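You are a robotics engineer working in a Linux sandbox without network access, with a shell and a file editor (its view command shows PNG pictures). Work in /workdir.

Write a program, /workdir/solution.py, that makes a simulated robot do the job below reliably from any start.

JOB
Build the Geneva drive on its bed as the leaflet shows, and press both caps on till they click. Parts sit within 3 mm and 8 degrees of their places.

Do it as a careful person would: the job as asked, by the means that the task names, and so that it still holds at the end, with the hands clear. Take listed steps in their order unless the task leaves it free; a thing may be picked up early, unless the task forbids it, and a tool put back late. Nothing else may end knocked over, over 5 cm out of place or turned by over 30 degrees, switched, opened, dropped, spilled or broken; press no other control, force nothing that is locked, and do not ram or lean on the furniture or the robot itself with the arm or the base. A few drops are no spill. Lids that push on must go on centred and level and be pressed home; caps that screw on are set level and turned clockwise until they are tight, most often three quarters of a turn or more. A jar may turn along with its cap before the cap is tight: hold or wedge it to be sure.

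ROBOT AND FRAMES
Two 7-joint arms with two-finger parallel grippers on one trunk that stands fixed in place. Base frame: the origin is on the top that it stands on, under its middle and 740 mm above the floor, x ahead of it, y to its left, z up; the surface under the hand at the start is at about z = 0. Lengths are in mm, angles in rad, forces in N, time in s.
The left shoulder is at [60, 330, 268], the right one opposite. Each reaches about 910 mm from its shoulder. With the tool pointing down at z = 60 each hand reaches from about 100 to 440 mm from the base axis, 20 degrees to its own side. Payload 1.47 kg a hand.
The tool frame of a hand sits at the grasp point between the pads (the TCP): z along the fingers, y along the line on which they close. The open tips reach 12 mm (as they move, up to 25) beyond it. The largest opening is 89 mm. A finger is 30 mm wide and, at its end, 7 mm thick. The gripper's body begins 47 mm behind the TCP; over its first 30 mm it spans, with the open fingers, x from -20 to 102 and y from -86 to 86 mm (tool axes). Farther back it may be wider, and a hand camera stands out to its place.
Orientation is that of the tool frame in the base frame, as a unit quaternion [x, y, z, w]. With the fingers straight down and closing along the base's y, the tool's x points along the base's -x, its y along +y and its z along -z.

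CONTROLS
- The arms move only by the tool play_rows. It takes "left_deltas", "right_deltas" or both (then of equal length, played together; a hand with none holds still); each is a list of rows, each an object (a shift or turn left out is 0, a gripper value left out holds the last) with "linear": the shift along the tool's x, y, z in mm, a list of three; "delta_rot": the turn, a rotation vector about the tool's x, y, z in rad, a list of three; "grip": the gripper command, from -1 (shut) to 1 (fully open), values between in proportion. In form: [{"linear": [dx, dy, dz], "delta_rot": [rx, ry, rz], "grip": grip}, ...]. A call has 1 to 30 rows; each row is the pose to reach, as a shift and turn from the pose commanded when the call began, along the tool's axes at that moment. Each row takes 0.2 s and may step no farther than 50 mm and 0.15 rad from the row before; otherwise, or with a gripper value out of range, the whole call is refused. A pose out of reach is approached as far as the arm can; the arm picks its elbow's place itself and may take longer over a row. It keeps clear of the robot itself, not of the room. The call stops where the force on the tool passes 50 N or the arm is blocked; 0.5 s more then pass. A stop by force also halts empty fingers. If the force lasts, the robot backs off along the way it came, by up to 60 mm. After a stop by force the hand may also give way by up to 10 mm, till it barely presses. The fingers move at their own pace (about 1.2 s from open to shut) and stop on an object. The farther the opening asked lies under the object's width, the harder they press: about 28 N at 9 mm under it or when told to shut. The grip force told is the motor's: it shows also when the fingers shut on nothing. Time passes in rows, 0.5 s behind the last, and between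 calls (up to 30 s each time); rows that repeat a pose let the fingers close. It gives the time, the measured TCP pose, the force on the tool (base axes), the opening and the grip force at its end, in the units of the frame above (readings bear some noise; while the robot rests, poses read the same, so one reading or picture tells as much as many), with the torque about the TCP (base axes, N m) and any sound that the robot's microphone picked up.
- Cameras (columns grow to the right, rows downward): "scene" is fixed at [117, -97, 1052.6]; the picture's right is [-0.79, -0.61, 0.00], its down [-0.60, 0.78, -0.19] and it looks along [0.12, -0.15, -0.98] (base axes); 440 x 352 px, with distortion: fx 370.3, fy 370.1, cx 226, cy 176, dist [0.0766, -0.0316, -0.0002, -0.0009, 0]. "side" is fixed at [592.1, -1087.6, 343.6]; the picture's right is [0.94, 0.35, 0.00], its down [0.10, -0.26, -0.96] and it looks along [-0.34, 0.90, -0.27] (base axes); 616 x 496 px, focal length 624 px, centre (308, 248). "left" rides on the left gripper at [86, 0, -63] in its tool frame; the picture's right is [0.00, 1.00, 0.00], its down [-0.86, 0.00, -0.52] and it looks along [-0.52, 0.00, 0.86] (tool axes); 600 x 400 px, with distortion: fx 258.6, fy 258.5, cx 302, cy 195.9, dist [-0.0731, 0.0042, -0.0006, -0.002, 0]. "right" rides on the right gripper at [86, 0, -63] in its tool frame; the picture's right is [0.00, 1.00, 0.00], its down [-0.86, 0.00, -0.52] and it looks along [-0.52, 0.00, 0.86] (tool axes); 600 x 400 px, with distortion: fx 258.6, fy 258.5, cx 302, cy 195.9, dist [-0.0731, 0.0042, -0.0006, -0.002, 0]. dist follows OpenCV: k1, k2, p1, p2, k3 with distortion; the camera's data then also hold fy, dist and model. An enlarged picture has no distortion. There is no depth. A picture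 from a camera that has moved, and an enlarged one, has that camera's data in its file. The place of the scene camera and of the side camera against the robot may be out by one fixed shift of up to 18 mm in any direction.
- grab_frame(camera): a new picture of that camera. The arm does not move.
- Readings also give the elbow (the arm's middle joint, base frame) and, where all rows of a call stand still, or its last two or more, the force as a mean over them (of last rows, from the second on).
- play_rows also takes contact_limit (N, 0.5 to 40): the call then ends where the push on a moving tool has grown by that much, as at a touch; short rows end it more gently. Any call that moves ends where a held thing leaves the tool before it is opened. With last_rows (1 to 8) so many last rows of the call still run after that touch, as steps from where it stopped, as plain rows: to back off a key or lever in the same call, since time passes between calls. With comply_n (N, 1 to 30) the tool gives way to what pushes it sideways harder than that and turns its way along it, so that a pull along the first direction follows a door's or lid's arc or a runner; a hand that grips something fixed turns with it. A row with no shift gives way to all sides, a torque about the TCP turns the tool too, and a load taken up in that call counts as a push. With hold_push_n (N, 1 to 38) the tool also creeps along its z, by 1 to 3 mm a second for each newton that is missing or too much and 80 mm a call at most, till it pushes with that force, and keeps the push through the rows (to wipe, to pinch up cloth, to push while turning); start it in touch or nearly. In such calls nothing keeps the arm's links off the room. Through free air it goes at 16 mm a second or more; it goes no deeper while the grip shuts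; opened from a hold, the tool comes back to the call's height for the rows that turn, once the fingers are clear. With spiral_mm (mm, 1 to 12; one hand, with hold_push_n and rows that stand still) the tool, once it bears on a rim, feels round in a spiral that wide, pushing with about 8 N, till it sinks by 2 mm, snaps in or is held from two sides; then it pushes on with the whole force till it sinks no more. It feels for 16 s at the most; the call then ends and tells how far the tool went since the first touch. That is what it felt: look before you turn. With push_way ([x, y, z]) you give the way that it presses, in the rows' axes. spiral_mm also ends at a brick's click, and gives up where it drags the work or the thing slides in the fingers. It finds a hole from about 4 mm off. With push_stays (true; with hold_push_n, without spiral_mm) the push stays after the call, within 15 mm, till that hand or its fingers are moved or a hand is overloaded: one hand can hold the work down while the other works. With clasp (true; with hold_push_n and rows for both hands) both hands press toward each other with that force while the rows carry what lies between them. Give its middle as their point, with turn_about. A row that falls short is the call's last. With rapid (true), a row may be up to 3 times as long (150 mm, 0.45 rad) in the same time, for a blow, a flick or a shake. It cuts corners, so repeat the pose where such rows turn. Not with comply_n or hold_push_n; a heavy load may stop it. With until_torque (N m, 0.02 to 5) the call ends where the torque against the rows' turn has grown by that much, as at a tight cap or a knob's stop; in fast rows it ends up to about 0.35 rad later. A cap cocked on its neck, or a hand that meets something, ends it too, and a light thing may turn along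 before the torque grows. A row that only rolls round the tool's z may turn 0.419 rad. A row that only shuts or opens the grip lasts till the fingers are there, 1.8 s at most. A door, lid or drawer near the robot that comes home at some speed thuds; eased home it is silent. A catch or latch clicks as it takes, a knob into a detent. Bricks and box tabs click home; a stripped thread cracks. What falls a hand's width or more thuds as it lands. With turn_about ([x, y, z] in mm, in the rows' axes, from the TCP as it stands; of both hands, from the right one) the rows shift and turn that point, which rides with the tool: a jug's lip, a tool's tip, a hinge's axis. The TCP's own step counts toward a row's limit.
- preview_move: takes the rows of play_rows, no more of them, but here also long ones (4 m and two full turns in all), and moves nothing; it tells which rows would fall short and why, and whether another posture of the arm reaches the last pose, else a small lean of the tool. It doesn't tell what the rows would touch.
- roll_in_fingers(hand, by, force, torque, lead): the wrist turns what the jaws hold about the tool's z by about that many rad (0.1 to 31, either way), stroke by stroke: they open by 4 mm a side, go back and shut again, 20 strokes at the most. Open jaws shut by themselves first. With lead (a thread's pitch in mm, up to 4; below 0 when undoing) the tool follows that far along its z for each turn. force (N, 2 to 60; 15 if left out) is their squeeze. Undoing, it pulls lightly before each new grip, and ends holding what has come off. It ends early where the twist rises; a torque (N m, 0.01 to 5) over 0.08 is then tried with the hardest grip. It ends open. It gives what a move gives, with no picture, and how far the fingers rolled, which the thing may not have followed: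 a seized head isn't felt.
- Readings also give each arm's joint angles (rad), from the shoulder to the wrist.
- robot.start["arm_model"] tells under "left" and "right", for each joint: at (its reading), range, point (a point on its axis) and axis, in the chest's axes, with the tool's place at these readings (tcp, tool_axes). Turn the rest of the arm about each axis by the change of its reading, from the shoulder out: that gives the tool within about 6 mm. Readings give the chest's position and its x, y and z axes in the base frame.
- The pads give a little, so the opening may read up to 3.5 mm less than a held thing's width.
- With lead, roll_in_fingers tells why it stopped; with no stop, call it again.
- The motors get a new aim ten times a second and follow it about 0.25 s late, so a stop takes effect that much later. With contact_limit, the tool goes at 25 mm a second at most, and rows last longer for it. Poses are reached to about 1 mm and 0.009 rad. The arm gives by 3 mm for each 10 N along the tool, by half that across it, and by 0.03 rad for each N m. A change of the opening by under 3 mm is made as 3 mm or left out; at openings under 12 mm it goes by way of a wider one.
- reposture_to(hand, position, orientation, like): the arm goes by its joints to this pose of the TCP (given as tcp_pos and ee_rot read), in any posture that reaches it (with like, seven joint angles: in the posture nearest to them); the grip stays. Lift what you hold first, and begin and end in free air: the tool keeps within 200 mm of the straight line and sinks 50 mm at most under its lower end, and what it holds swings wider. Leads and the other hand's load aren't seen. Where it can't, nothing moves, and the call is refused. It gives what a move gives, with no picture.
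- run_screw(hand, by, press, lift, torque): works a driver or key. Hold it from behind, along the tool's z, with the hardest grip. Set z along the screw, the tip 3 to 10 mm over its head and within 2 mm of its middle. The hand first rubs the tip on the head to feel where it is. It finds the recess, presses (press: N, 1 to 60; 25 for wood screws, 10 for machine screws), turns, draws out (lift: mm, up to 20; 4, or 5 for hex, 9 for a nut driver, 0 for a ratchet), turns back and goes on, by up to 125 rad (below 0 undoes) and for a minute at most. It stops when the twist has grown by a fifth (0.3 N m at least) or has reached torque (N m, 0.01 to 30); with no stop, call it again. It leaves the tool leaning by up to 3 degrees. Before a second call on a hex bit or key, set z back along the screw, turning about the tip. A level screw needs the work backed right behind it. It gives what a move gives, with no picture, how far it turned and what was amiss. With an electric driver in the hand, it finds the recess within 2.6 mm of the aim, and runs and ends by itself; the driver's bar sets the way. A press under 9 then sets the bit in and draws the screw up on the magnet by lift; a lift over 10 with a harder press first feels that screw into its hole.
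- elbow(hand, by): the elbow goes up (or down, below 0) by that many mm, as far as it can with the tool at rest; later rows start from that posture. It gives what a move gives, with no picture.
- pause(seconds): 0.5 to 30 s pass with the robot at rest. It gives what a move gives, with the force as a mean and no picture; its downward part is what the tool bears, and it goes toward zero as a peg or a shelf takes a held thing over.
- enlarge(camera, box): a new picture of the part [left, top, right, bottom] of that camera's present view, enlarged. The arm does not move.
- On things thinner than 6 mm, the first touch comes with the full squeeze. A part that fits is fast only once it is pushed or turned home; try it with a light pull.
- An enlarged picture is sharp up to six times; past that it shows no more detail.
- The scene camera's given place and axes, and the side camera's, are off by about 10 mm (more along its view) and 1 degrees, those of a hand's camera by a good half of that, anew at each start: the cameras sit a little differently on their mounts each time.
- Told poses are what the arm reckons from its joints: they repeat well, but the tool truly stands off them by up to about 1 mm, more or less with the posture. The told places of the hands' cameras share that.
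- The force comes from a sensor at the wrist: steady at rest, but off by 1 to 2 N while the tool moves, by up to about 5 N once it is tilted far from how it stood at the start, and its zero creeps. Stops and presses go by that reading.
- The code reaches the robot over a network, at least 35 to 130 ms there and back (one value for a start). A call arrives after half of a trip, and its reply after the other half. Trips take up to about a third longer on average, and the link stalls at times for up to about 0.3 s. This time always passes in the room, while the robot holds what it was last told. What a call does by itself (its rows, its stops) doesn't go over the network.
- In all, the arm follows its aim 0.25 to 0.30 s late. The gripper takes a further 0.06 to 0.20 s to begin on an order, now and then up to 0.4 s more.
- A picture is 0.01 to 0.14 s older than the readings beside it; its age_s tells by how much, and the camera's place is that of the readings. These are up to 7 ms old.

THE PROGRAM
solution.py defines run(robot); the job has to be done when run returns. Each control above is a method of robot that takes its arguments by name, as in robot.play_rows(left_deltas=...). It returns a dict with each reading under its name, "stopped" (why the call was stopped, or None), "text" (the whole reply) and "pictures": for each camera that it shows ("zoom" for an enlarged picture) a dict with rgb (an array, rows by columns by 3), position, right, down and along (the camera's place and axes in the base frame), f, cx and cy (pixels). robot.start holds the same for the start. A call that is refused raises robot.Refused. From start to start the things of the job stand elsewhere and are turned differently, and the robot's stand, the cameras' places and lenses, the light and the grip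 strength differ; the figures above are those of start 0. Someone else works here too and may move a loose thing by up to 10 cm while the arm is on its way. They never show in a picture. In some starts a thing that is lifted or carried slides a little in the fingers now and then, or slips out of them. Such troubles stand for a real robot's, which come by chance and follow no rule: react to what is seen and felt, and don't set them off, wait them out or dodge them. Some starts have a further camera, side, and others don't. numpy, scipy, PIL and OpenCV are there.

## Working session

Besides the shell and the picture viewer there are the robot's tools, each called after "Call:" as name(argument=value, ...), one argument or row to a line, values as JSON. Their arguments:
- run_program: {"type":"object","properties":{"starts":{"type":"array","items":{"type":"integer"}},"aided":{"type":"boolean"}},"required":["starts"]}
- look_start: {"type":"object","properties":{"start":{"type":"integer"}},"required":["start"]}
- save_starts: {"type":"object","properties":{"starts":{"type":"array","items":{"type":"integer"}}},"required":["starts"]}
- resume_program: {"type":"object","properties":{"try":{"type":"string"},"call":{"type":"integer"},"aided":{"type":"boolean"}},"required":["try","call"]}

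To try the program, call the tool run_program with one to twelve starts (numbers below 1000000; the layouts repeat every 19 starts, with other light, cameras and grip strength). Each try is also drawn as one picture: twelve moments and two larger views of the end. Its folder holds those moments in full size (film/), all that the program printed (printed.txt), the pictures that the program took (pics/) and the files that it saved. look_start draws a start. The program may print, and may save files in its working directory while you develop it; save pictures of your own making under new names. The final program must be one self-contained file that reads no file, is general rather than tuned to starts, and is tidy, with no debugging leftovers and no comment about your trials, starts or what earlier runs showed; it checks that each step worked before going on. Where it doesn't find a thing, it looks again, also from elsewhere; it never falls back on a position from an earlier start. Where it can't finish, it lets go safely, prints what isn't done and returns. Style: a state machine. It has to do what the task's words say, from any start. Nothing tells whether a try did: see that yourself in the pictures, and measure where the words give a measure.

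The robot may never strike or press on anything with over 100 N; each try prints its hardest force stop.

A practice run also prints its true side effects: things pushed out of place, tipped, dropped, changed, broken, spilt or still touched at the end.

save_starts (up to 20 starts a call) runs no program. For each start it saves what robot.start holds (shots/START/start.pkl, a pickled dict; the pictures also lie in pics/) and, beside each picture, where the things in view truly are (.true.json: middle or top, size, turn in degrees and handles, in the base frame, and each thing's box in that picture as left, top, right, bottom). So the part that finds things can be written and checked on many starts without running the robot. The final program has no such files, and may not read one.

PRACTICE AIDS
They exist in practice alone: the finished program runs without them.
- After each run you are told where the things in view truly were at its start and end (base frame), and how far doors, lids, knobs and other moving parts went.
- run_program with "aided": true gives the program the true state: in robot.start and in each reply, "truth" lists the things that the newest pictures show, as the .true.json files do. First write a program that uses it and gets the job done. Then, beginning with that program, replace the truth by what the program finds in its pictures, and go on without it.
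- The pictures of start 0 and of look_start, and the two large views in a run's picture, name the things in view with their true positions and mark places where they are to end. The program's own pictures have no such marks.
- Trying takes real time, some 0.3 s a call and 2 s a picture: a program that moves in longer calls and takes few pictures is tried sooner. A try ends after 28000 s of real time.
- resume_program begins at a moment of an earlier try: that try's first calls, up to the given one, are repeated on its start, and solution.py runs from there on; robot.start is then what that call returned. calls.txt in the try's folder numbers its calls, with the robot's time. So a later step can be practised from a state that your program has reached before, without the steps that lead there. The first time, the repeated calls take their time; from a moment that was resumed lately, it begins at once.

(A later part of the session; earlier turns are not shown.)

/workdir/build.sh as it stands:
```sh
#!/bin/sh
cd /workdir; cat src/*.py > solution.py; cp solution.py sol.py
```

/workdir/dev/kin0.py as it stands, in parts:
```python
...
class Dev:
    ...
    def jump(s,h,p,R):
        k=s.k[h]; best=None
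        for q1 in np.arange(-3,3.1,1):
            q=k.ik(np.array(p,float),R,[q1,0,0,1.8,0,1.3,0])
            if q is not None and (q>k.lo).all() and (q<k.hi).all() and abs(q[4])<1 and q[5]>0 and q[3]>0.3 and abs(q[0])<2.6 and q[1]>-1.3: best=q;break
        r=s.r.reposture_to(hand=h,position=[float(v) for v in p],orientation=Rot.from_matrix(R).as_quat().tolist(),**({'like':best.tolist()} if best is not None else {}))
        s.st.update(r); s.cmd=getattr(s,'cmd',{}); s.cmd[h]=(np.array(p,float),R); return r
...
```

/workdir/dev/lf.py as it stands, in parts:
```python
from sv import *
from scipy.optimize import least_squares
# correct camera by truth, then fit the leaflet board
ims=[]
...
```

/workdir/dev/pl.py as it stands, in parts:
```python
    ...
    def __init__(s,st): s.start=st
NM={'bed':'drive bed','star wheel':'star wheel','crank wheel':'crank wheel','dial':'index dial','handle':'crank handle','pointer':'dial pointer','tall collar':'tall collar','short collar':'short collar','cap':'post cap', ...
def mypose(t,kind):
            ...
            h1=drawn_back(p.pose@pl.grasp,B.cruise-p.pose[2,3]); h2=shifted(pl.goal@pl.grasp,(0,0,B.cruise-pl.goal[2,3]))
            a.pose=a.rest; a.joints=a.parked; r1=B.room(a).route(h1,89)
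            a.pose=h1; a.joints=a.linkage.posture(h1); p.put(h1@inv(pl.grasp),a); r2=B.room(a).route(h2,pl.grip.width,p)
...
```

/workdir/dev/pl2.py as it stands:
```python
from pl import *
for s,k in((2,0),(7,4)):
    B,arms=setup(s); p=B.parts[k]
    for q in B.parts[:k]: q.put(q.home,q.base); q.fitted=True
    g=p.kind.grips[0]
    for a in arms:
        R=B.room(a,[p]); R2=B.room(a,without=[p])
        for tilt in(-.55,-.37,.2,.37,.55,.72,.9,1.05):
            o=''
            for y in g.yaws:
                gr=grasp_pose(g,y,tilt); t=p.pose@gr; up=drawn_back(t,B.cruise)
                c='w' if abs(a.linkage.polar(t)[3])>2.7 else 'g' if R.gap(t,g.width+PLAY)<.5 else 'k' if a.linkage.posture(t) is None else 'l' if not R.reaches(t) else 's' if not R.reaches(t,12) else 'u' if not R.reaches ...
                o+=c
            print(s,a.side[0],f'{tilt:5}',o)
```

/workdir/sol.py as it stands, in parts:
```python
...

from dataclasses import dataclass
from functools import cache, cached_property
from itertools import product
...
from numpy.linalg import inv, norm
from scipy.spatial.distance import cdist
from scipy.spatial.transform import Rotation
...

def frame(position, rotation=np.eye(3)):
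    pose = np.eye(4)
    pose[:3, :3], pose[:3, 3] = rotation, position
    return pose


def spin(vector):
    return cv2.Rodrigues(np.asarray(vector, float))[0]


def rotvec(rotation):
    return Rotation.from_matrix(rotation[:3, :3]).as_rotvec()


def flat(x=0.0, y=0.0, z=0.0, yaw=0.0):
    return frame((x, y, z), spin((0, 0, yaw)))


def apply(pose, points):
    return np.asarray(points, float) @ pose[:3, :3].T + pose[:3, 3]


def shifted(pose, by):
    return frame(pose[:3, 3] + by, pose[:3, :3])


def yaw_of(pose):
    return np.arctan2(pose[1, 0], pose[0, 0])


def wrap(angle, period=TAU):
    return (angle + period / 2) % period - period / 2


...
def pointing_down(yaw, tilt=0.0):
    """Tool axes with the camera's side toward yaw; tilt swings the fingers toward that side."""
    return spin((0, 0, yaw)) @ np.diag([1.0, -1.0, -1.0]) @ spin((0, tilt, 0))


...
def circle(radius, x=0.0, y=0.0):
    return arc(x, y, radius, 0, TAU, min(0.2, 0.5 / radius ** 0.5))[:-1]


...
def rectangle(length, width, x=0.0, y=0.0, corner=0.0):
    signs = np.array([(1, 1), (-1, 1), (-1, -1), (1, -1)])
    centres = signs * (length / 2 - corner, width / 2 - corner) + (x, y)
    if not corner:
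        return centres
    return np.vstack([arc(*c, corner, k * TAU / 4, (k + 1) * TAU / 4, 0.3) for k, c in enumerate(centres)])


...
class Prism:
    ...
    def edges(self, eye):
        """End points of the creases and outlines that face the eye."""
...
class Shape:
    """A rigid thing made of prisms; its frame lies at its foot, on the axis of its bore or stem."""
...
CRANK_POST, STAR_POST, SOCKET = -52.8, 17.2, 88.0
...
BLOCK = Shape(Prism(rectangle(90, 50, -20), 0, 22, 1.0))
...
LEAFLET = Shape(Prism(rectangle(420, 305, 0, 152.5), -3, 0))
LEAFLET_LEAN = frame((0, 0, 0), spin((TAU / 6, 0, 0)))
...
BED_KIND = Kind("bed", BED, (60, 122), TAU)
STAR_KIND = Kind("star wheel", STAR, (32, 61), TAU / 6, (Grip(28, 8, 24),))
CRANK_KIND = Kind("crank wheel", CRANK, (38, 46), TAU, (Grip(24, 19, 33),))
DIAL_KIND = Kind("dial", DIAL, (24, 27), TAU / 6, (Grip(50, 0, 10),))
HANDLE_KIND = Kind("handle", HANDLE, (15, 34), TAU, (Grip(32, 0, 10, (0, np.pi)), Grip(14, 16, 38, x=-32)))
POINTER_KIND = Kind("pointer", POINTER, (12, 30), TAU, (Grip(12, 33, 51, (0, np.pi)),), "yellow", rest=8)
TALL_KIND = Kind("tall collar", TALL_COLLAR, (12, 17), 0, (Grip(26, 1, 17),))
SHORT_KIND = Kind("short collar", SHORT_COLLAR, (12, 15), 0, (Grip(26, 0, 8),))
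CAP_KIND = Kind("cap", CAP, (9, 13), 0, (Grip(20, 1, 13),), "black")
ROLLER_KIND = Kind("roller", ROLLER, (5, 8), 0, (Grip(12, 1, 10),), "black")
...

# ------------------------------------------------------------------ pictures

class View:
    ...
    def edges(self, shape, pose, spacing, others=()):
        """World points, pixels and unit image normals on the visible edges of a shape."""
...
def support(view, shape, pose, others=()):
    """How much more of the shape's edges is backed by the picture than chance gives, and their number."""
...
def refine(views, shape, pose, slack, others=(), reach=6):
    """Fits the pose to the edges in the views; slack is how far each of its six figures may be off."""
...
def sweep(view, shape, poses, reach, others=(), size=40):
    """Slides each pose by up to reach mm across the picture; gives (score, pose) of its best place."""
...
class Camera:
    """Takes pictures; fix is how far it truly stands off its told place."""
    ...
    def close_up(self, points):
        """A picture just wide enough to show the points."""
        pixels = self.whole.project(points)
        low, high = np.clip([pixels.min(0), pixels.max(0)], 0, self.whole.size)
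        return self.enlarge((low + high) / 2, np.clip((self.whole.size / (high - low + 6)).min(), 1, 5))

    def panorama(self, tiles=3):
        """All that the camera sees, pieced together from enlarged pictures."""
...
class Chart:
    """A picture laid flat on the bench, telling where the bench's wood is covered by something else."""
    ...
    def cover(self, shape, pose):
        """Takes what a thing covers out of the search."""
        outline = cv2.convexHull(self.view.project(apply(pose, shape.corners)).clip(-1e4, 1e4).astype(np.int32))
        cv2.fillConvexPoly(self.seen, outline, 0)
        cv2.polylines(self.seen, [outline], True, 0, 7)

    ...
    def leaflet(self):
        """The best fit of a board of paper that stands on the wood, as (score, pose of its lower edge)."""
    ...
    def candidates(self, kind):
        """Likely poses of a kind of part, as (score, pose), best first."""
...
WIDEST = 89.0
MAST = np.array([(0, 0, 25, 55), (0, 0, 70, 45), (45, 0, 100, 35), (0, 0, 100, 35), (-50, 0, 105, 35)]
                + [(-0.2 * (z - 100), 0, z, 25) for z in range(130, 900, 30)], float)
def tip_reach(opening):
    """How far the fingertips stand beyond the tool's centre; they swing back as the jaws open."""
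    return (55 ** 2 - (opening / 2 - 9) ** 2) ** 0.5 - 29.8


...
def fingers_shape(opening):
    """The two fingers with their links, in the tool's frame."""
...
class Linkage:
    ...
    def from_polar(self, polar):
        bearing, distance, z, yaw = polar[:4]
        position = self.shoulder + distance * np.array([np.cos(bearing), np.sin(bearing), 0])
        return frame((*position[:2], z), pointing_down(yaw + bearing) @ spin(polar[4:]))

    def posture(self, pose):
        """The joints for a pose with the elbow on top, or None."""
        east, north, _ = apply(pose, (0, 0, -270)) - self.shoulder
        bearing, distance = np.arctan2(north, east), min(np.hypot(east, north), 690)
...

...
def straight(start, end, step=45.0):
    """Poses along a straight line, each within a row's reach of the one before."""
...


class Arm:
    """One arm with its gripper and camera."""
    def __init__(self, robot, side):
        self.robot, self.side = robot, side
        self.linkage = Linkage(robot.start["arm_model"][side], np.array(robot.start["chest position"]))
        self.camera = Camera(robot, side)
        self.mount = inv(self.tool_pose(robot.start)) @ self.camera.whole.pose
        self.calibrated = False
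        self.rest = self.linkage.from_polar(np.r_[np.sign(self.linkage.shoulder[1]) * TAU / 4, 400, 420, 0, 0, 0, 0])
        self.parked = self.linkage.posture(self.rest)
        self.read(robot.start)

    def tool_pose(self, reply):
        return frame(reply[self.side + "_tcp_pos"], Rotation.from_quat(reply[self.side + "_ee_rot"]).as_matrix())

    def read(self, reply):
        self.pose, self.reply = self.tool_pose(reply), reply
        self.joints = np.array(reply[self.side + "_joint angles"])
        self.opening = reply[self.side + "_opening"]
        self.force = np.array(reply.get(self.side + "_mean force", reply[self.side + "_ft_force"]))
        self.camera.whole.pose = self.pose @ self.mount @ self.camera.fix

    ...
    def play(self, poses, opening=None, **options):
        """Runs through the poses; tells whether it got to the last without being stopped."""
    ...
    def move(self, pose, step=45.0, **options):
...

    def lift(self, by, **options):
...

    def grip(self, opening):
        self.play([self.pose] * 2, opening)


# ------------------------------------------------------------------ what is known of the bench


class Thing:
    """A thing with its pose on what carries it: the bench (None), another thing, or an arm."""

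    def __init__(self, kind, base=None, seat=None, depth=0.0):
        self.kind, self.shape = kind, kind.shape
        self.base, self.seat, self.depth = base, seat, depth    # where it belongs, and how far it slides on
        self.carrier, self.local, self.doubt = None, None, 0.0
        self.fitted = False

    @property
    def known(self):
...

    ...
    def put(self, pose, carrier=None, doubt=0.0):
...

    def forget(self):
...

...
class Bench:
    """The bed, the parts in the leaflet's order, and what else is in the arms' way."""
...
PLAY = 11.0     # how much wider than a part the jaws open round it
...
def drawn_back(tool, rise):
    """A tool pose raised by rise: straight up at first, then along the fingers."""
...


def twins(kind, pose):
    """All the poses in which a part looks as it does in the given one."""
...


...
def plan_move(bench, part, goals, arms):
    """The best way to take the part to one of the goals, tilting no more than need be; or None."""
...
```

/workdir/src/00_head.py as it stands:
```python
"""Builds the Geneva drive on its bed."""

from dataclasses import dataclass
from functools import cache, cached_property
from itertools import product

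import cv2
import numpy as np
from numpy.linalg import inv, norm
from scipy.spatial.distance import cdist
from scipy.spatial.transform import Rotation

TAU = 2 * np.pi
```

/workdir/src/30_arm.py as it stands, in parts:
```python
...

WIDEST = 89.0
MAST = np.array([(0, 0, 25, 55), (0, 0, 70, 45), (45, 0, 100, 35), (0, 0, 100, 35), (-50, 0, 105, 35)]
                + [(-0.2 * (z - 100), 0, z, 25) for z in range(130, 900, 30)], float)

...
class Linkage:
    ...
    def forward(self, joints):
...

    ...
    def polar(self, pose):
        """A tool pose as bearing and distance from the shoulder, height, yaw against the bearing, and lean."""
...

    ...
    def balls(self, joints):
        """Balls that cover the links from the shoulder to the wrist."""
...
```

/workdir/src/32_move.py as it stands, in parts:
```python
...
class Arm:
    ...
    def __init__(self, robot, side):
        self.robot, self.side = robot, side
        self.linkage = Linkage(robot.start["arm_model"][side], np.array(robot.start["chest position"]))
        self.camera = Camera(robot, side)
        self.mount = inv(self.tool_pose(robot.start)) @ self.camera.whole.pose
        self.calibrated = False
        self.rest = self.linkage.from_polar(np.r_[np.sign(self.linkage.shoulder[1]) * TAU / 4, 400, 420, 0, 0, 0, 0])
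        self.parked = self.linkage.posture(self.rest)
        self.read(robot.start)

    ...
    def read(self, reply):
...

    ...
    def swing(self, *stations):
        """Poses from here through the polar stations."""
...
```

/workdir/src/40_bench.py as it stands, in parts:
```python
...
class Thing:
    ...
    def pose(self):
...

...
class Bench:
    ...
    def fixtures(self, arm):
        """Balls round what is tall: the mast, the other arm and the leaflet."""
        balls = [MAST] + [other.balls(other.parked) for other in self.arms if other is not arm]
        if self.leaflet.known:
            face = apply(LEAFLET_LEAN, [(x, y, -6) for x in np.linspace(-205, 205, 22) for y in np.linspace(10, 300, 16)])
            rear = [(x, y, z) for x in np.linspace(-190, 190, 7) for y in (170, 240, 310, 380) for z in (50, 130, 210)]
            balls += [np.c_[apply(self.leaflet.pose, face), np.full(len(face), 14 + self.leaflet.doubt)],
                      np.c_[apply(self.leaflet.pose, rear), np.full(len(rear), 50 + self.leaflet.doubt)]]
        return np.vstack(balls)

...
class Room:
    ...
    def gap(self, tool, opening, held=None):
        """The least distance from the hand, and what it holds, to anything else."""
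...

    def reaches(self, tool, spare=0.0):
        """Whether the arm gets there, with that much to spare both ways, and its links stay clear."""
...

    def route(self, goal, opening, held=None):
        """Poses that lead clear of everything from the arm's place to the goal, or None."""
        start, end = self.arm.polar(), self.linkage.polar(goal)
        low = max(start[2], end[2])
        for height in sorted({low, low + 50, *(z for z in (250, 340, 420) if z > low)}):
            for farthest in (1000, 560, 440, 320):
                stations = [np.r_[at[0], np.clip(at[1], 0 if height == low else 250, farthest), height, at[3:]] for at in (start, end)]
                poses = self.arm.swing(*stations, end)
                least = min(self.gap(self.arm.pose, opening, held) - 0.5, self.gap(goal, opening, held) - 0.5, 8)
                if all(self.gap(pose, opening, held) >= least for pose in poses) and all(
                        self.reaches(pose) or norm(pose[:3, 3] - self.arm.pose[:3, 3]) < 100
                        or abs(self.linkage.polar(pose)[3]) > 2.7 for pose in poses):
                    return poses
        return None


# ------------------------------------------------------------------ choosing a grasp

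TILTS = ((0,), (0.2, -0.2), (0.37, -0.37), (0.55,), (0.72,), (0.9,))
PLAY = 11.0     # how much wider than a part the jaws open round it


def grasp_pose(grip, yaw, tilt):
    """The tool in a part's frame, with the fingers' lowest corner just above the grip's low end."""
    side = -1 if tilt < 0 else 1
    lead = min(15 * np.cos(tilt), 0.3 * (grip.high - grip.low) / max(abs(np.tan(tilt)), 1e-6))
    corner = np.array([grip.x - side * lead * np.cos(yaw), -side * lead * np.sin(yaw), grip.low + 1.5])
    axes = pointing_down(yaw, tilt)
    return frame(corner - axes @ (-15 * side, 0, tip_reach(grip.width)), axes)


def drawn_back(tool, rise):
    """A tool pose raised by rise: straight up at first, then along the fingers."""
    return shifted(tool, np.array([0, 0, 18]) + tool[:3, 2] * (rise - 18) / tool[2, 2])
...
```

```bash
cd /workdir; python3 - <<'E'
s=open('src/40_bench.py').read()
old=s[s.index("    def route("):s.index("# ------------------------------------------------------------------ choosing a grasp")]
s=s.replace(old,'''    def route(self, goal, opening, held=None):
        """Poses that lead clear of everything from the arm's place to the goal, or None."""
        here = self.arm.pose
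        ends = [(pose[:3, 3], self.gap(pose, opening, held) - 0.5, self.reaches(pose)) for pose in (here, goal)]

        def passable(pose):
            near = [end for end in ends if norm(pose[:3, 3] - end[0]) < 100]
            return (self.gap(pose, opening, held) >= min([8] + [end[1] for end in near])
                    and (self.reaches(pose) or not all(end[2] for end in near)))

        for stations in detours(self.arm.polar(), self.linkage.polar(goal)):
            poses = self.arm.swing(*stations)
            if all(map(passable, poses[2::4])) and all(map(passable, poses)):
                return poses
        return None


def detours(start, end):
    """Lists of polar stations that lead to the end: the direct way first, then higher, nearer in, or at random."""
    low = max(start[2], end[2])
    for height in sorted({low, low + 50, *(z for z in (250, 340, 420) if z > low)}):
        for farthest in (1000, 560, 440, 320):
            yield [np.r_[at[0], min(at[1], farthest), height, at[3:]] for at in (start, end)] + [end]
    chance = np.random.default_rng(0)
    for _ in range(400):
        stations = [start + (end - start) * share for share in np.sort(chance.random(2) * 1.4 - 0.2).clip(0, 1)]
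        for station in stations:
            station[:3] += chance.normal(0, 0.2), chance.normal(0, 80), abs(chance.normal(0, 120))
            station[1] = max(station[1], 100)
        yield stations + [end]


''')
s=s.replace("other.balls(other.parked)","other.balls(STOWED)")
open('src/40_bench.py','w').write(s)
s=open('src/32_move.py').read()
old=s[s.index("        self.rest = "):s.index("        self.read(robot.start)")]
s=s.replace(old,'''        self.rest = self.linkage.forward(STOWED)[0]
''')
open('src/32_move.py','w').write(s)
s=open('src/30_arm.py').read()
s=s.replace("WIDEST = 89.0\n","WIDEST = 89.0\nSTOWED = np.array([-2.85, 0, 1.28, 1.2, 0, np.pi - 1.2, 0])    # hand out at the side, shoulder housing turned away\n")
open('src/30_arm.py','w').write(s)
E
sed -i 's/a.joints=a.parked/a.joints=STOWED/' dev/pl.py
./build.sh; (python3 dev/pl.py 0 1 2 3 4 5 6 7 8 9 > /tmp/a.txt 2>&1 & python3 dev/pl.py 10 11 12 13 14 15 16 17 18 > /tmp/b.txt 2>&1; wait; cat /tmp/a.txt /tmp/b.txt); python3 dev/pl2.py | grep  "^2 l"
```

```text
0 tall :r11/13 handl:l0/13 point:r-21/12 6s
1 short:r-21/14 rolle:r-21/11 9s
2 short:l-21/13 3s
3 tall :l0/15 crank:l0/14 handl:l0/12 3s
4 short:r11/16 star :r32/14 cap:l0/15 4s
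5 short:l0/15 rolle:l0/14 cap:l0/14 3s
6 tall :l0/15 star :r-11/14 handl:l0/13 dial:r-11/16 point:l21/11 cap:l0/14 6s
7 tall :l0/14 star :r52/14 cap:r21/14 6s
8 star :r21/14 cap:l0/15 4s
9 rolle:l0/13 star :r-11/14 point:r0/7 3s
10 crank:l0/12 rolle:l11/14 point:l0/12 4s
11 tall :r11/14 star :r41/14 5s
12 short:l0/15 rolle:l0/8 cap:l11/14 cap:r-11/15 3s
13 crank:l0/14 rolle:l0/14 handl:l0/14 4s
14 crank:r-21/11^192 handl:r-11/11 point:r-11/13 3s
15 tall :l0/14 handl:l-11/13k cap:l11/15 cap:r11/14 4s
16 star :r11/14 3s
17 star :l32/14 4s
18  3s
2 l -0.55 gggkkkk+++++wwwggggggggg
2 l -0.37 ggggkku++++gwwwggggggggg
2 l   0.2 ggggggggggggwwwggggggggg
2 l  0.37 ggggggggggggwwwggggggg+g
2 l  0.55 ggggggggggggwwwkgggggg++
2 l  0.72 ggggggggggggwwwwkkkuG+++
2 l   0.9 +gggggggggggwwwwkkks++++
2 l  1.05 +gggggggggggwwwwkkkkgGg+
```

```bash
cd /workdir
cat > src/50_look.py <<'E'


# ------------------------------------------------------------------ looking

RESTING = (4, 4, 0.4, 0.003, 0.003, 0.1)
FREE = (10, 10, 10, 0.04, 0.04, 0.06)


def screens(bench, arm, thing):
    """What may hide a thing from an arm's camera."""
    near = [other for other in (bench.bed, bench.block, *bench.parts)
            if other.known and other is not thing and norm(other.middle - thing.middle) < other.shape.radius + thing.shape.radius + 60]
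    return [(fingers_shape(round(arm.opening)), arm.pose)] + [(other.shape, other.pose) for other in near]


def surroundings(thing, reach):
    corners = apply(thing.pose, thing.shape.corners)
    return np.vstack([corners + step for step in reach * np.array([(1, 0, 0), (-1, 0, 0), (0, 1, 0), (0, -1, 0)])])


def match(view, kind, pose, others, reach, turn, slack=RESTING):
    """The best fit of a part within reach mm and turn rad of a pose, as (score, pose)."""
    turns = np.arange(-1, 1.01, 0.06 / turn) * min(turn, kind.period / 2) if turn and kind.period else [0]
    starts = sweep(view, kind.shape, [pose @ flat(yaw=yaw) for yaw in turns], reach, others, 55) if reach else [(0, pose)]
    fits = []
    for _, start in starts[:3]:
        pose = refine([view], kind.shape, start, slack, others, 8)
        score, count = support(view, kind.shape, pose, others)
        fits.append((score * min(count / 30, 1), pose))
    return max(fits, key=lambda fit: fit[0])


def locate(bench, arm, thing, reach, turn=0.0, slack=RESTING):
    """Looks closely at a thing and corrects its pose; tells whether it is there."""
    view = arm.camera.close_up(surroundings(thing, reach + 6))
    score, pose = match(view, thing.kind, thing.pose, screens(bench, arm, thing), reach, turn, slack)
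    if score > 0.45:
        thing.put(pose, thing.carrier)
    return score > 0.45


def take_stock(bench, view, wanted, doubt):
    """Searches a wide picture for those of the wanted things whose places aren't known."""
    robot = [MAST] + [arm.balls(arm.joints) for arm in bench.arms]
    chart = Chart(view, np.vstack(robot))
    for arm in bench.arms:
        for prism in fingers_shape(round(arm.opening)).prisms:
            chart.cover(Shape(prism), arm.pose)
    if not bench.leaflet.known or bench.leaflet.doubt > doubt:
        score, pose = chart.leaflet()
        if score > 1.1:
            bench.leaflet.put(pose, doubt=doubt + 4)
    if bench.leaflet.known:
        chart.cover(LEAFLET, bench.leaflet.pose @ LEAFLET_LEAN)
    for thing in bench.things():
        chart.cover(thing.shape, thing.pose)
    for thing in sorted(wanted, key=lambda thing: SEARCH_ORDER.index(thing.kind)):
        for score, pose in [] if thing.known else chart.candidates(thing.kind):
            if score > 0.53 and all(norm(pose[:3, 3] - place) > 20 for place in thing.mistaken):
                thing.put(pose, doubt=doubt)
                chart.cover(thing.shape, pose)
                if thing.kind is POINTER_KIND:
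                    bench.block.put(shifted(pose, (0, 0, -thing.kind.rest)), doubt=doubt)
                    chart.cover(BLOCK, bench.block.pose)
                break


def align_scene(bench, camera, view):
    """Corrects the scene camera's place by the bed, whose pose is known well; tells whether that worked."""
    others = [(thing.shape, thing.pose) for thing in bench.parts if thing.fitted]
    score, pose = match(view, BED_KIND, bench.bed.pose, others, 60, 0.06, (15, 15, 12, 0.015, 0.015, 0.03))
    if score < 0.45:
        return False
    step = inv(view.pose) @ bench.bed.pose @ inv(pose) @ view.pose
    view.pose, camera.fix = view.pose @ step, camera.fix @ step
    return True


def fit_mount(sightings, bed):
    """From pairs of a told camera place and the bed's pose before that camera: the camera's fix, the bed, the misfit."""
    marks = np.vstack([np.c_[rectangle(200, 120), np.full(4, 15)], [(CRANK_POST, 0, 76), (STAR_POST, 0, 76)]])

    def unpack(figures):
        return frame(figures[:3], spin(figures[3:6])), bed @ flat(figures[6], figures[7], 0, figures[8])

    def misfit(figures):
        fix, place = unpack(figures)
        errors = [apply(told @ fix @ seen, marks) - apply(place, marks) for told, seen in sightings]
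        return np.r_[np.ravel(errors), figures[:3] / 20, figures[3:6] * 10]

    result = least_squares(misfit, np.zeros(9), x_scale=[1, 1, 1, 0.005, 0.005, 0.005, 1, 1, 0.005])
    return *unpack(result.x), np.abs(result.fun[:-6]).max()


def viewpoints(arm, target, turn, distances):
    """Tool poses from which the camera looks at a point, the most upright first."""
    bearing = arm.linkage.polar(frame(target))[0]
    for (tilt, share), distance in product(((0, 1), (0, 0.6), (0.4, 0.6), (0.8, 0.4), (1.1, 0.2)), distances):
        axes = pointing_down(bearing + share * turn, tilt)
        yield frame(target - axes @ apply(arm.mount, (0, 0, distance)), axes)
E
cat > src/60_build.py <<'E'


# ------------------------------------------------------------------ the job


class State(Enum):
    SURVEY, SEARCH, CHOOSE, CALIBRATE, APPROACH, GRASP, CARRY, INSERT, RELEASE, PRESS, CHECK, RECOVER, FINISH, END = range(14)


class Trouble(Exception):
    """A step didn't work."""


class Builder:
    """The state machine; each state is the method of its name, and returns the next."""

    def __init__(self, robot):
        self.robot = robot
        self.arms = [Arm(robot, "right"), Arm(robot, "left")]
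        self.scene, self.scene_aligned = Camera(robot, "scene"), False
        self.bench = Bench(self.arms)
        self.arm = self.part = self.plan = self.lookouts = None
        self.troubles = Counter()

    def run(self):
        state = State.SURVEY
        while state is not State.END:
            try:
                state = getattr(self, state.name.lower())()
            except (Trouble, self.robot.Refused) as trouble:
                print(f"{state.name.lower()}: {trouble}")
                self.troubles[self.part] += 1
                state = State.END if state is State.FINISH else State.RECOVER

    # ---- moving about

    @property
    def held(self):
        return self.part if self.part and isinstance(self.part.carrier, Arm) else None

    def stow(self, arm):
        """Folds an arm away at its own side."""
        if arm.stowed:
            return
        if self.bench.leaflet.known:
            self.travel(arm, arm.rest, WIDEST)
        else:
            above = arm.polar()
            above[1:3] = min(above[1], 520), 420
            arm.play(arm.swing(above, arm.linkage.polar(arm.rest)), WIDEST)
        arm.repose(arm.rest, STOWED)
        arm.stowed = True

    def travel(self, arm, goal, opening=None):
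        """Takes an arm to a pose by a clear way, with the other arm stowed."""
        if arm.stowed:
            for other in self.arms:
                self.stow(other)
            arm.repose(arm.rest, arm.linkage.posture(arm.rest))
            arm.stowed, self.arm = False, arm
        for _ in range(3):
            poses = self.bench.room(arm).route(goal, opening or arm.opening, self.held)
            if poses is None:
                raise Trouble("no clear way")
            arrived = arm.play(poses, opening)
            if arm.reply["stopped"]:
                raise Trouble(arm.reply["stopped"])
            arm.raise_elbow(not arrived)
            if arrived:
                return
        raise Trouble("the arm falls short")

    def face(self, arm, target, turn, distances):
        """Brings an arm's camera to look at a point; tells whether there is a place to do so from."""
        room = self.bench.room(arm)
        for pose in viewpoints(arm, target, turn, distances):
            if pose[2, 3] > self.bench.cruise + 30 and room.gap(pose, WIDEST) > 15 and room.reaches(pose, 12):
                self.travel(arm, pose, WIDEST)
                return True
        return False

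    # ---- finding things

    def wanted(self):
        """The things to look for now: first the bed, then the parts."""
        things = self.bench.parts if self.bench.bed.known and any(arm.calibrated for arm in self.arms) else [self.bench.bed]
        return [thing for thing in things if not thing.known]

    def survey(self):
        for arm in self.arms:
            self.stow(arm)
        view, bed = self.scene.panorama(), self.bench.bed
        if not self.scene_aligned and bed.known and not bed.doubt:
            self.scene_aligned = align_scene(self.bench, self.scene, view)
        take_stock(self.bench, view, self.wanted(), 4 if self.scene_aligned else 35)
        self.lookouts = product(((0, 330), (1.2, 330), (0.5, 600), (-0.7, 400), (1.9, 250)), self.arms)
        return State.SEARCH if self.wanted() else State.CHOOSE

    def search(self):
        """Looks for what is missing from one more place, with a hand's camera."""
        for (bearing, distance), arm in self.lookouts:
            bearing *= -np.sign(arm.linkage.shoulder[1])
            target = arm.linkage.from_polar(np.r_[bearing, distance, 0, 0, 0, 0, 0])[:3, 3]
            if self.face(arm, target, 0, (520,)):
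                take_stock(self.bench, arm.camera.panorama(2), self.wanted(), 4 if arm.calibrated else 25)
                return State.SEARCH if self.wanted() else State.CHOOSE
        print("not found:", ", ".join(thing.kind.name for thing in self.wanted()))
        return State.CHOOSE if self.bench.bed.known and self.next_part().known else State.FINISH

    def calibrate(self):
        """Learns where the arm's camera truly sits, from three looks at the bed."""
        arm, bed, sightings = self.arm, self.bench.bed, []
        for turn in (-1.3, 0, 1.3):
            if self.face(arm, bed.middle, turn, (260, 330, 400)):
                view = arm.camera.close_up(surroundings(bed, 15 + bed.doubt))
                score, pose = match(view, BED_KIND, bed.pose, screens(self.bench, arm, bed), 25 + bed.doubt, 0.06, FREE)
                if score < 0.45:
                    return self.lose(bed)
                sightings.append((view.pose @ inv(arm.camera.fix), inv(view.pose) @ pose))
                bed.put(flat(*pose[:2, 3], 0, yaw_of(pose)), doubt=10)
        if len(sightings) < 2:
            raise Trouble("no place to see the bed from")
        fix, place, misfit = fit_mount(sightings, bed.pose)
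        if misfit > 2.5:
            raise Trouble("the looks at the bed disagree")
        arm.camera.fix, arm.calibrated = fix, True
        bed.put(place)
        return State.SURVEY if self.part is None else State.CHOOSE

    def lose(self, thing):
        self.troubles[self.part] += 1
        thing.forget()
        return State.SURVEY

    # ---- fitting one part

    def next_part(self):
        return next((part for part in self.bench.parts if not part.fitted), None)

    def choose(self):
        bench = self.bench
        if not any(arm.calibrated for arm in self.arms):
            self.arm = min(self.arms, key=lambda arm: norm(arm.linkage.shoulder - bench.bed.middle))
            return State.CALIBRATE
        self.part = part = self.next_part()
        if part is None or self.troubles[part] > 6:
            return State.FINISH
        if not part.known:
            return State.SURVEY
        self.plan = plan_move(bench, part, twins(part.kind, part.home), sorted(self.arms, key=lambda arm: arm is not self.arm))
        if self.plan is None:
            raise Trouble(f"no way to take the {part.kind.name} to its place")
        self.arm = self.plan.arm
        return State.APPROACH if self.arm.calibrated else State.CALIBRATE

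    def above_part(self):
        return drawn_back(self.part.pose @ self.plan.grasp, self.bench.cruise - self.part.pose[2, 3])

    def approach(self):
        """Goes over the part and looks at it; plans anew if it isn't as was thought."""
        arm, part, bench = self.arm, self.part, self.bench
        self.travel(arm, self.above_part(), WIDEST)
        before, reach = part.pose, 14 + part.doubt
        view, others = arm.camera.close_up(surroundings(part, reach + 6)), screens(bench, arm, part)
        rivals = [other for other in bench.parts if other is part or {other.kind, part.kind} == {SHORT_KIND, TALL_KIND} and not other.fitted]
        fits = {rival: match(view, rival.kind, before, others, reach, np.pi if part.doubt else 0.12) for rival in rivals}
        found = max(fits, key=lambda rival: fits[rival][0])
        if fits[found][0] < 0.45:
            return self.lose(part)
        if found is not part:
            part.local, part.doubt = found.local, found.doubt
        found.put(fits[found][1])
        if found is not part:
            return State.CHOOSE
        if part.kind is POINTER_KIND:
            bench.block.put(shifted(part.pose, (0, 0, -part.kind.rest)))
        turn = yaw_of(part.pose) - yaw_of(before)
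        if norm(part.middle - apply(before, part.shape.middle)) > 10 or abs(wrap(turn, part.kind.period or 1e-9)) > 0.12:
            return State.CHOOSE
        part.put(part.pose @ flat(yaw=wrap(turn, part.kind.period or 1e-9) - turn))
        return State.GRASP

    def grasp(self):
        arm, part, grip = self.arm, self.part, self.plan.grip
        tool = part.pose @ self.plan.grasp
        arm.play(straight(arm.pose, self.above_part()) * 1, grip.width + PLAY)
        arm.play(straight(arm.pose, drawn_back(tool, 40), 15), contact_limit=None) if False else None
        low = shifted(tool, (0, 0, 18))
        if not arm.play(straight(arm.pose, low, 20) + straight(low, tool, 6), contact_limit=5):
            raise Trouble("the hand met something on its way down")
        if not locate(self.bench, arm, part, 6):
            arm.move(drawn_back(tool, self.bench.cruise), 20)
            return self.lose(part)
        tool = part.pose @ self.plan.grasp
        arm.move(frame(tool[:3, 3], arm.pose[:3, :3]), 3)
        arm.grip(grip.width - 10)
        if not arm.holds(grip.width):
            raise Trouble(f"the jaws closed to {arm.opening:.0f} mm")
        rise = self.bench.cruise - part.pose[2, 3]
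        part.put(part.pose, arm)
        part.local[1, 3] -= apply(part.local, (grip.x, 0, grip.low))[1]
        low = shifted(arm.pose, (0, 0, 18))
        arm.play(straight(arm.pose, low, 6) + straight(low, drawn_back(arm.pose, rise), 20))
        return State.CARRY

    def tool_for(self, pose, rise=0.0):
        """Where the tool has to be for the held part to stand that far above a pose."""
        return shifted(pose, (0, 0, rise)) @ inv(self.part.local)

    def goal(self):
        """The held part's home, turned the way that is nearest to the plan."""
        home, period = self.part.home, self.part.kind.period
        turn = yaw_of(self.plan.goal) - yaw_of(home)
        return home @ flat(yaw=turn - (wrap(turn, period) if period else 0))

    def carry(self):
        """Takes the part over its place, and looks at both."""
        arm, part, bench = self.arm, self.part, self.bench
        if not arm.holds(self.plan.grip.width):
            raise Trouble(f"the {part.kind.name} is not in the hand")
        self.travel(arm, self.tool_for(self.goal(), bench.cruise + 10 - part.home[2, 3]))
        if not locate(bench, arm, bench.bed, 8, slack=(4, 4, 0.7, 0.003, 0.003, 0.02)):
            raise Trouble("the bed is not where it was")
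        if part.base is not bench.bed:
            locate(bench, arm, part.base, 0, slack=(0.4, 0.4, 0.3, 0.003, 0.003, 0.05))
        locate(bench, arm, part, 0, slack=(0.7, 0.7, 2, 0.01, 0.01, 0.02))
        return State.INSERT

    def insert(self):
        arm, part = self.arm, self.part
        goal = self.goal()
        arm.move(self.tool_for(goal, self.bench.cruise - goal[2, 3]), 20)
        arm.move(self.tool_for(goal, part.depth + 6), 15, contact_limit=5)
        arm.move(self.tool_for(goal, 0), 10, contact_limit=5) and arm.move(self.tool_for(goal, -3), 1, contact_limit=3)
        if part.pose[2, 3] - goal[2, 3] > (8 if part.kind is CAP_KIND else 1.5):
            raise Trouble(f"the {part.kind.name} stops {part.pose[2, 3] - goal[2, 3]:.1f} mm short")
        return State.RELEASE

    def release(self):
        arm, part = self.arm, self.part
        pose = part.pose
        arm.grip(self.plan.grip.width + PLAY)
        part.put(self.goal() if part.kind is not CAP_KIND else shifted(self.goal(), (0, 0, pose[2, 3] - part.home[2, 3])), part.base)
        arm.lift(self.bench.cruise - part.home[2, 3], step=15)
        return State.PRESS if part.kind is CAP_KIND else State.CHECK

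    def press(self):
        arm, part = self.arm, self.part
        arm.grip(0)
        top = apply(part.pose, (0, 0, 15))
        axes = pointing_down(yaw_of(arm.pose))
        tool = frame(top - axes @ (0, 0, tip_reach(0)), axes)
        arm.move(shifted(tool, (0, 0, 8)), 15)
        arm.move(shifted(tool, (0, 0, -4)), 2, contact_limit=3)
        for push in (10, 20, 30, 38):
            arm.play([arm.pose] * 8, hold_push_n=push)
        arm.lift(35, step=15)
        part.put(self.goal(), part.base)
        return State.CHECK

    def check(self):
        arm, part = self.arm, self.part
        arm.grip(WIDEST)
        locate(self.bench, arm, self.bench.bed, 0, slack=(2, 2, 0.7, 0.003, 0.003, 0.02))
        if not locate(self.bench, arm, part, 0, slack=(0.5, 0.5, 2, 0.005, 0.005, 0.05)):
            raise Trouble(f"the {part.kind.name} is not seen in its place")
        part.put(part.seat @ flat(yaw=yaw_of(part.local)), None)
        part.carrier, part.fitted = part.base, True
        return State.CHOOSE

    def recover(self):
        return State.END

    def finish(self):
        for arm in self.arms:
            self.stow(arm)
        return State.END


def run(robot):
    Builder(robot).run()
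E
python3 - <<'E'
s=open('src/00_head.py').read()
s=s.replace("from dataclasses import dataclass\n","from collections import Counter\nfrom dataclasses import dataclass\nfrom enum import Enum\n").replace("from scipy.spatial.distance","from scipy.optimize import least_squares\nfrom scipy.spatial.distance")
open('src/00_head.py','w').write(s)
s=open('src/17_kinds.py').read()
s+="SEARCH_ORDER = (BED_KIND, STAR_KIND, CRANK_KIND, DIAL_KIND, HANDLE_KIND, POINTER_KIND, CAP_KIND, TALL_KIND, SHORT_KIND, ROLLER_KIND)\n"
open('src/17_kinds.py','w').write(s)
s=open('src/40_bench.py').read()
s=s.replace("        self.fitted = False\n\n","        self.fitted, self.mistaken = False, []\n\n",1)
open('src/40_bench.py','w').write(s)
s=open('src/32_move.py').read()
s=s.replace("self.calibrated = False","self.calibrated = self.stowed = False")
s=s[:s.index("    def grip(self")]+'''    def grip(self, opening):
        self.play([self.pose] * 2, opening)

    def holds(self, width):
        return -4.5 < self.opening - width < 2.5

    def repose(self, pose, joints):
        self.read(self.robot.reposture_to(hand=self.side, position=pose[:3, 3].tolist(), like=list(map(float, joints)),
                                          orientation=Rotation.from_matrix(pose[:3, :3]).as_quat().tolist()))

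    def raise_elbow(self, anyway=False):
        """Puts the elbow back on top if it has sunk to one side."""
        upright = self.linkage.posture(self.pose)
        if anyway or upright is None or self.linkage.forward(upright)[1][3, 2] > self.linkage.forward(self.joints)[1][3, 2] + 15:
            self.read(self.robot.elbow(hand=self.side, by=200))
'''
open('src/32_move.py','w').write(s)
s=open('src/60_build.py').read()
s=s.replace("        arm.play(straight(arm.pose, drawn_back(tool, 40), 15), contact_limit=None) if False else None\n","").replace("self.above_part()) * 1,","self.above_part()),")
open('src/60_build.py','w').write(s)
s=open('src/26_find.py').read()
s=s.replace('''        outline = cv2.convexHull(''','''        if ((apply(pose, shape.corners) - self.view.eye) @ self.view.pose[:3, 2]).max() < 1:
            return
        outline = cv2.convexHull(''')
open('src/26_find.py','w').write(s)
E
cat > dev/wrap.py <<'E'


# ======== dev wrapper
import pickle, time, traceback
np.set_printoptions(precision=1, suppress=True, linewidth=250)
LOG = open("log.txt", "w"); SHOTS = []; CTX = dict(clock=0, call=0, truth=None, state="", B=None, n=0)
def log(*a): print(f"{CTX['clock']:6.1f} #{CTX['call']}", *a, file=LOG, flush=True)
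NM = {'bed':'drive bed','star wheel':'star wheel','crank wheel':'crank wheel','dial':'index dial','handle':'crank handle','pointer':'dial pointer','tall collar':'tall collar','short collar':'short collar','cap':'post cap','roller':'pin roller'}
KNOWN = ("clock", "text", "pictures", "stopped", "truth", "chest position", "chest axes")
class Spy:
    def __init__(s, r): s._r = r; s.start = r.start; s.Refused = r.Refused
    def __getattr__(s, name):
        f = getattr(s._r, name)
        def call(**k):
            r = f(**k); CTX["call"] += 1; CTX["clock"] = r.get("clock", CTX["clock"])
            if r.get("truth"): CTX["truth"] = r["truth"]
            if name == "enlarge": return r
            h = k.get("hand") or ("left" if "left_deltas" in k else "right" if "right_deltas" in k else CTX["B"].arm.side)
            rows = k.get(h + "_deltas", [])
            extra = {a: b for a, b in r.items() if a not in KNOWN and not a.startswith(("left_", "right_"))}
            opts = {a: b for a, b in k.items() if "deltas" not in a and a not in ("hand", "position", "orientation", "like")}
            g = lambda key: np.array(r.get(h + key, []))
            log("  ", name[:4], h[0], len(rows), np.array(rows[-1]["linear"]) if rows else "", opts or "", "p", g("_tcp_pos"), "F", g("_mean force") if h + "_mean force" in r else g("_ft_force"), "T", g("_ft_torque") * 100, "o", g("_opening"), r.get("stopped") or "", extra or "")
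            return r
        return call
def truth_err(kind, pose):
    T = [t for t in CTX["truth"] or [] if t["name"] == NM.get(kind.name)]
    if not T: return ""
    m = apply(pose, kind.shape.middle); t = min(T, key=lambda t: norm(m - t["centre"]))
    dy = np.degrees(wrap(yaw_of(pose) - np.radians(t["yaw"]) - np.pi * (kind in (CRANK_KIND, HANDLE_KIND)), kind.period)) if kind.period else 0
    return f"err {m - t['centre']} {dy:.1f} tilt {t['tilt']}"
_match = match
def match(view, kind, pose, others, *a, **k):
    t = time.process_time(); sc, p = _match(view, kind, pose, others, *a, **k); CTX["n"] += 1
    log(f"  fit{CTX['n']} {kind.name} {sc:.2f} n={support(view, kind.shape, p, others)[1]} moved", apply(p, kind.shape.middle) - apply(pose, kind.shape.middle), np.degrees(rotvec(p @ inv(pose))), truth_err(kind, p), f"{time.process_time() - t:.1f}s")
    im = np.ascontiguousarray(np.clip(view.rgb, 0, 255).astype(np.uint8)[:, :, ::-1]); raw = cv2.imencode(".png", im)[1]
    for q in view.edges(kind.shape, p, 6, others)[1]: cv2.circle(im, tuple(np.round(q * 16).astype(int)), 14, (0, 255, 0), -1, cv2.LINE_AA, 4)
    cv2.putText(im, f"{CTX['n']} {CTX['state']} {kind.name} {sc:.2f}", (5, 22), 0, 0.75, (255, 255, 0), 2); cv2.imwrite(f"fit{CTX['n']:03d}.jpg", im)
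    B = CTX["B"]
    pickle.dump(dict(raw=raw, cam=view.pose, f=view.f, centre=view.centre, kind=kind.name, start=pose, pose=p, args=a, kw=k, state=CTX["state"], truth=CTX["truth"], tool=B.arm.pose if B.arm else None, opening=B.arm.opening if B.arm else None,
                     others=[(next((n for n, v in globals().items() if v is s and n.isupper()), "FINGERS"), at) for s, at in others]), open(f"fit{CTX['n']:03d}.pkl", "wb"))
    return sc, p
_fit_mount = fit_mount
def fit_mount(*a):
    r = _fit_mount(*a); log("  mount", r[0][:3, 3], np.degrees(rotvec(r[0])), "misfit %.2f" % r[2], truth_err(BED_KIND, r[1])); return r
_take_stock = take_stock
def take_stock(bench, view, wanted, doubt):
    _take_stock(bench, view, wanted, doubt); CTX["n"] += 1; cv2.imwrite(f"fit{CTX['n']:03d}.jpg", np.clip(view.rgb, 0, 255).astype(np.uint8)[:, :, ::-1])
    log(f"  stock{CTX['n']}", "; ".join(t.kind.name + " " + (truth_err(t.kind, t.pose)[4:-7] or str(t.middle) if t.known else "MISSING") for t in wanted))
def traced(name):
    f = getattr(Builder, name)
    def g(self):
        CTX["state"] = name; CTX["B"] = self
        extra = ""
        if name == "approach": extra = f"{self.plan.arm.side} pick {self.plan.arm.linkage.polar(self.part.pose @ self.plan.grasp)[[1, 3, 5]] * (1, 57.3, 57.3)} place {self.plan.arm.linkage.polar(self.plan.goal @ self.plan.grasp)[[1, 3]] * (1, 57.3)}"
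        log(name.upper(), self.part.kind.name if self.part else "", extra)
        try: return f(self)
        except Exception as e: log("!!", type(e).__name__, e); raise
    setattr(Builder, name, g)
for s in State:
    if s is not State.END: traced(s.name.lower())
_run = run
def run(robot):
    CTX["truth"] = robot.start.get("truth"); _run(Spy(robot)); log("END", time.process_time())
E
cat > dbuild.sh <<'E'
#!/bin/sh
cd /workdir; ./build.sh; cat sol.py dev/wrap.py > solution.py; python3 -m pyflakes sol.py 2>/dev/null; python3 -c "import sol"
E
chmod +x dbuild.sh; ./dbuild.sh
```

```text
(no output)
```

Call:
run_program(
  starts=[18],
  aided=true,
)

```text
start 18: the program ran to its end; ended at 161 s after 99 calls; force stops 0; side effects: none; picture: runs/011_start18/film.png
truly, at the start (base frame, mm): drive bed middle [400.0, 5.0, 38.0], turned 0.0 degrees; short collar middle [423.0, 104.0, 4.0], turned 113.0 degrees; tall collar middle [388.0, -164.0, 9.0], turned 96.0 degrees; crank wheel middle [175.0, 34.0, 22.0], turned 60.0 degrees; pin roller middle [346.0, -94.0, 5.0], turned 175.0 degrees; star wheel middle [602.0, 111.0, 17.0], turned 100.0 degrees; crank handle middle [364.0, -244.0, 20.0], turned 88.0 degrees; index dial middle [423.0, 195.0, 5.0], turned 94.0 degrees; dial pointer middle [328.0, 181.0, 34.0], turned -21.0 degrees; post cap middle [696.0, -31.0, 8.0], turned -65.0 degrees; post cap middle [581.0, -81.0, 8.0], turned 78.0 degrees; pointer block middle [327.0, 181.0, 11.0], turned -21.0 degrees; leaflet middle [433.0, 346.0, 133.0], turned -2.0 degrees
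truly, at the end (base frame, mm): drive bed middle [400.0, 5.0, 38.0], turned 0.0 degrees; short collar middle [348.0, 5.0, 19.0], turned 97.0 degrees; tall collar middle [418.0, 5.0, 24.0], turned 111.0 degrees; crank wheel middle [175.0, 34.0, 22.0], turned 60.0 degrees; pin roller middle [346.0, -94.0, 5.0], turned 175.0 degrees; star wheel middle [602.0, 111.0, 17.0], turned 100.0 degrees; crank handle middle [364.0, -244.0, 20.0], turned 88.0 degrees; index dial middle [423.0, 195.0, 5.0], turned 94.0 degrees; dial pointer middle [328.0, 181.0, 34.0], turned -21.0 degrees; post cap middle [696.0, -31.0, 8.0], turned -65.0 degrees; post cap middle [581.0, -81.0, 8.0], turned 78.0 degrees; pointer block middle [327.0, 181.0, 11.0], turned -21.0 degrees; leaflet middle [433.0, 346.0, 133.0], turned -2.0 degrees
choose: no way to take the crank wheel to its place
```

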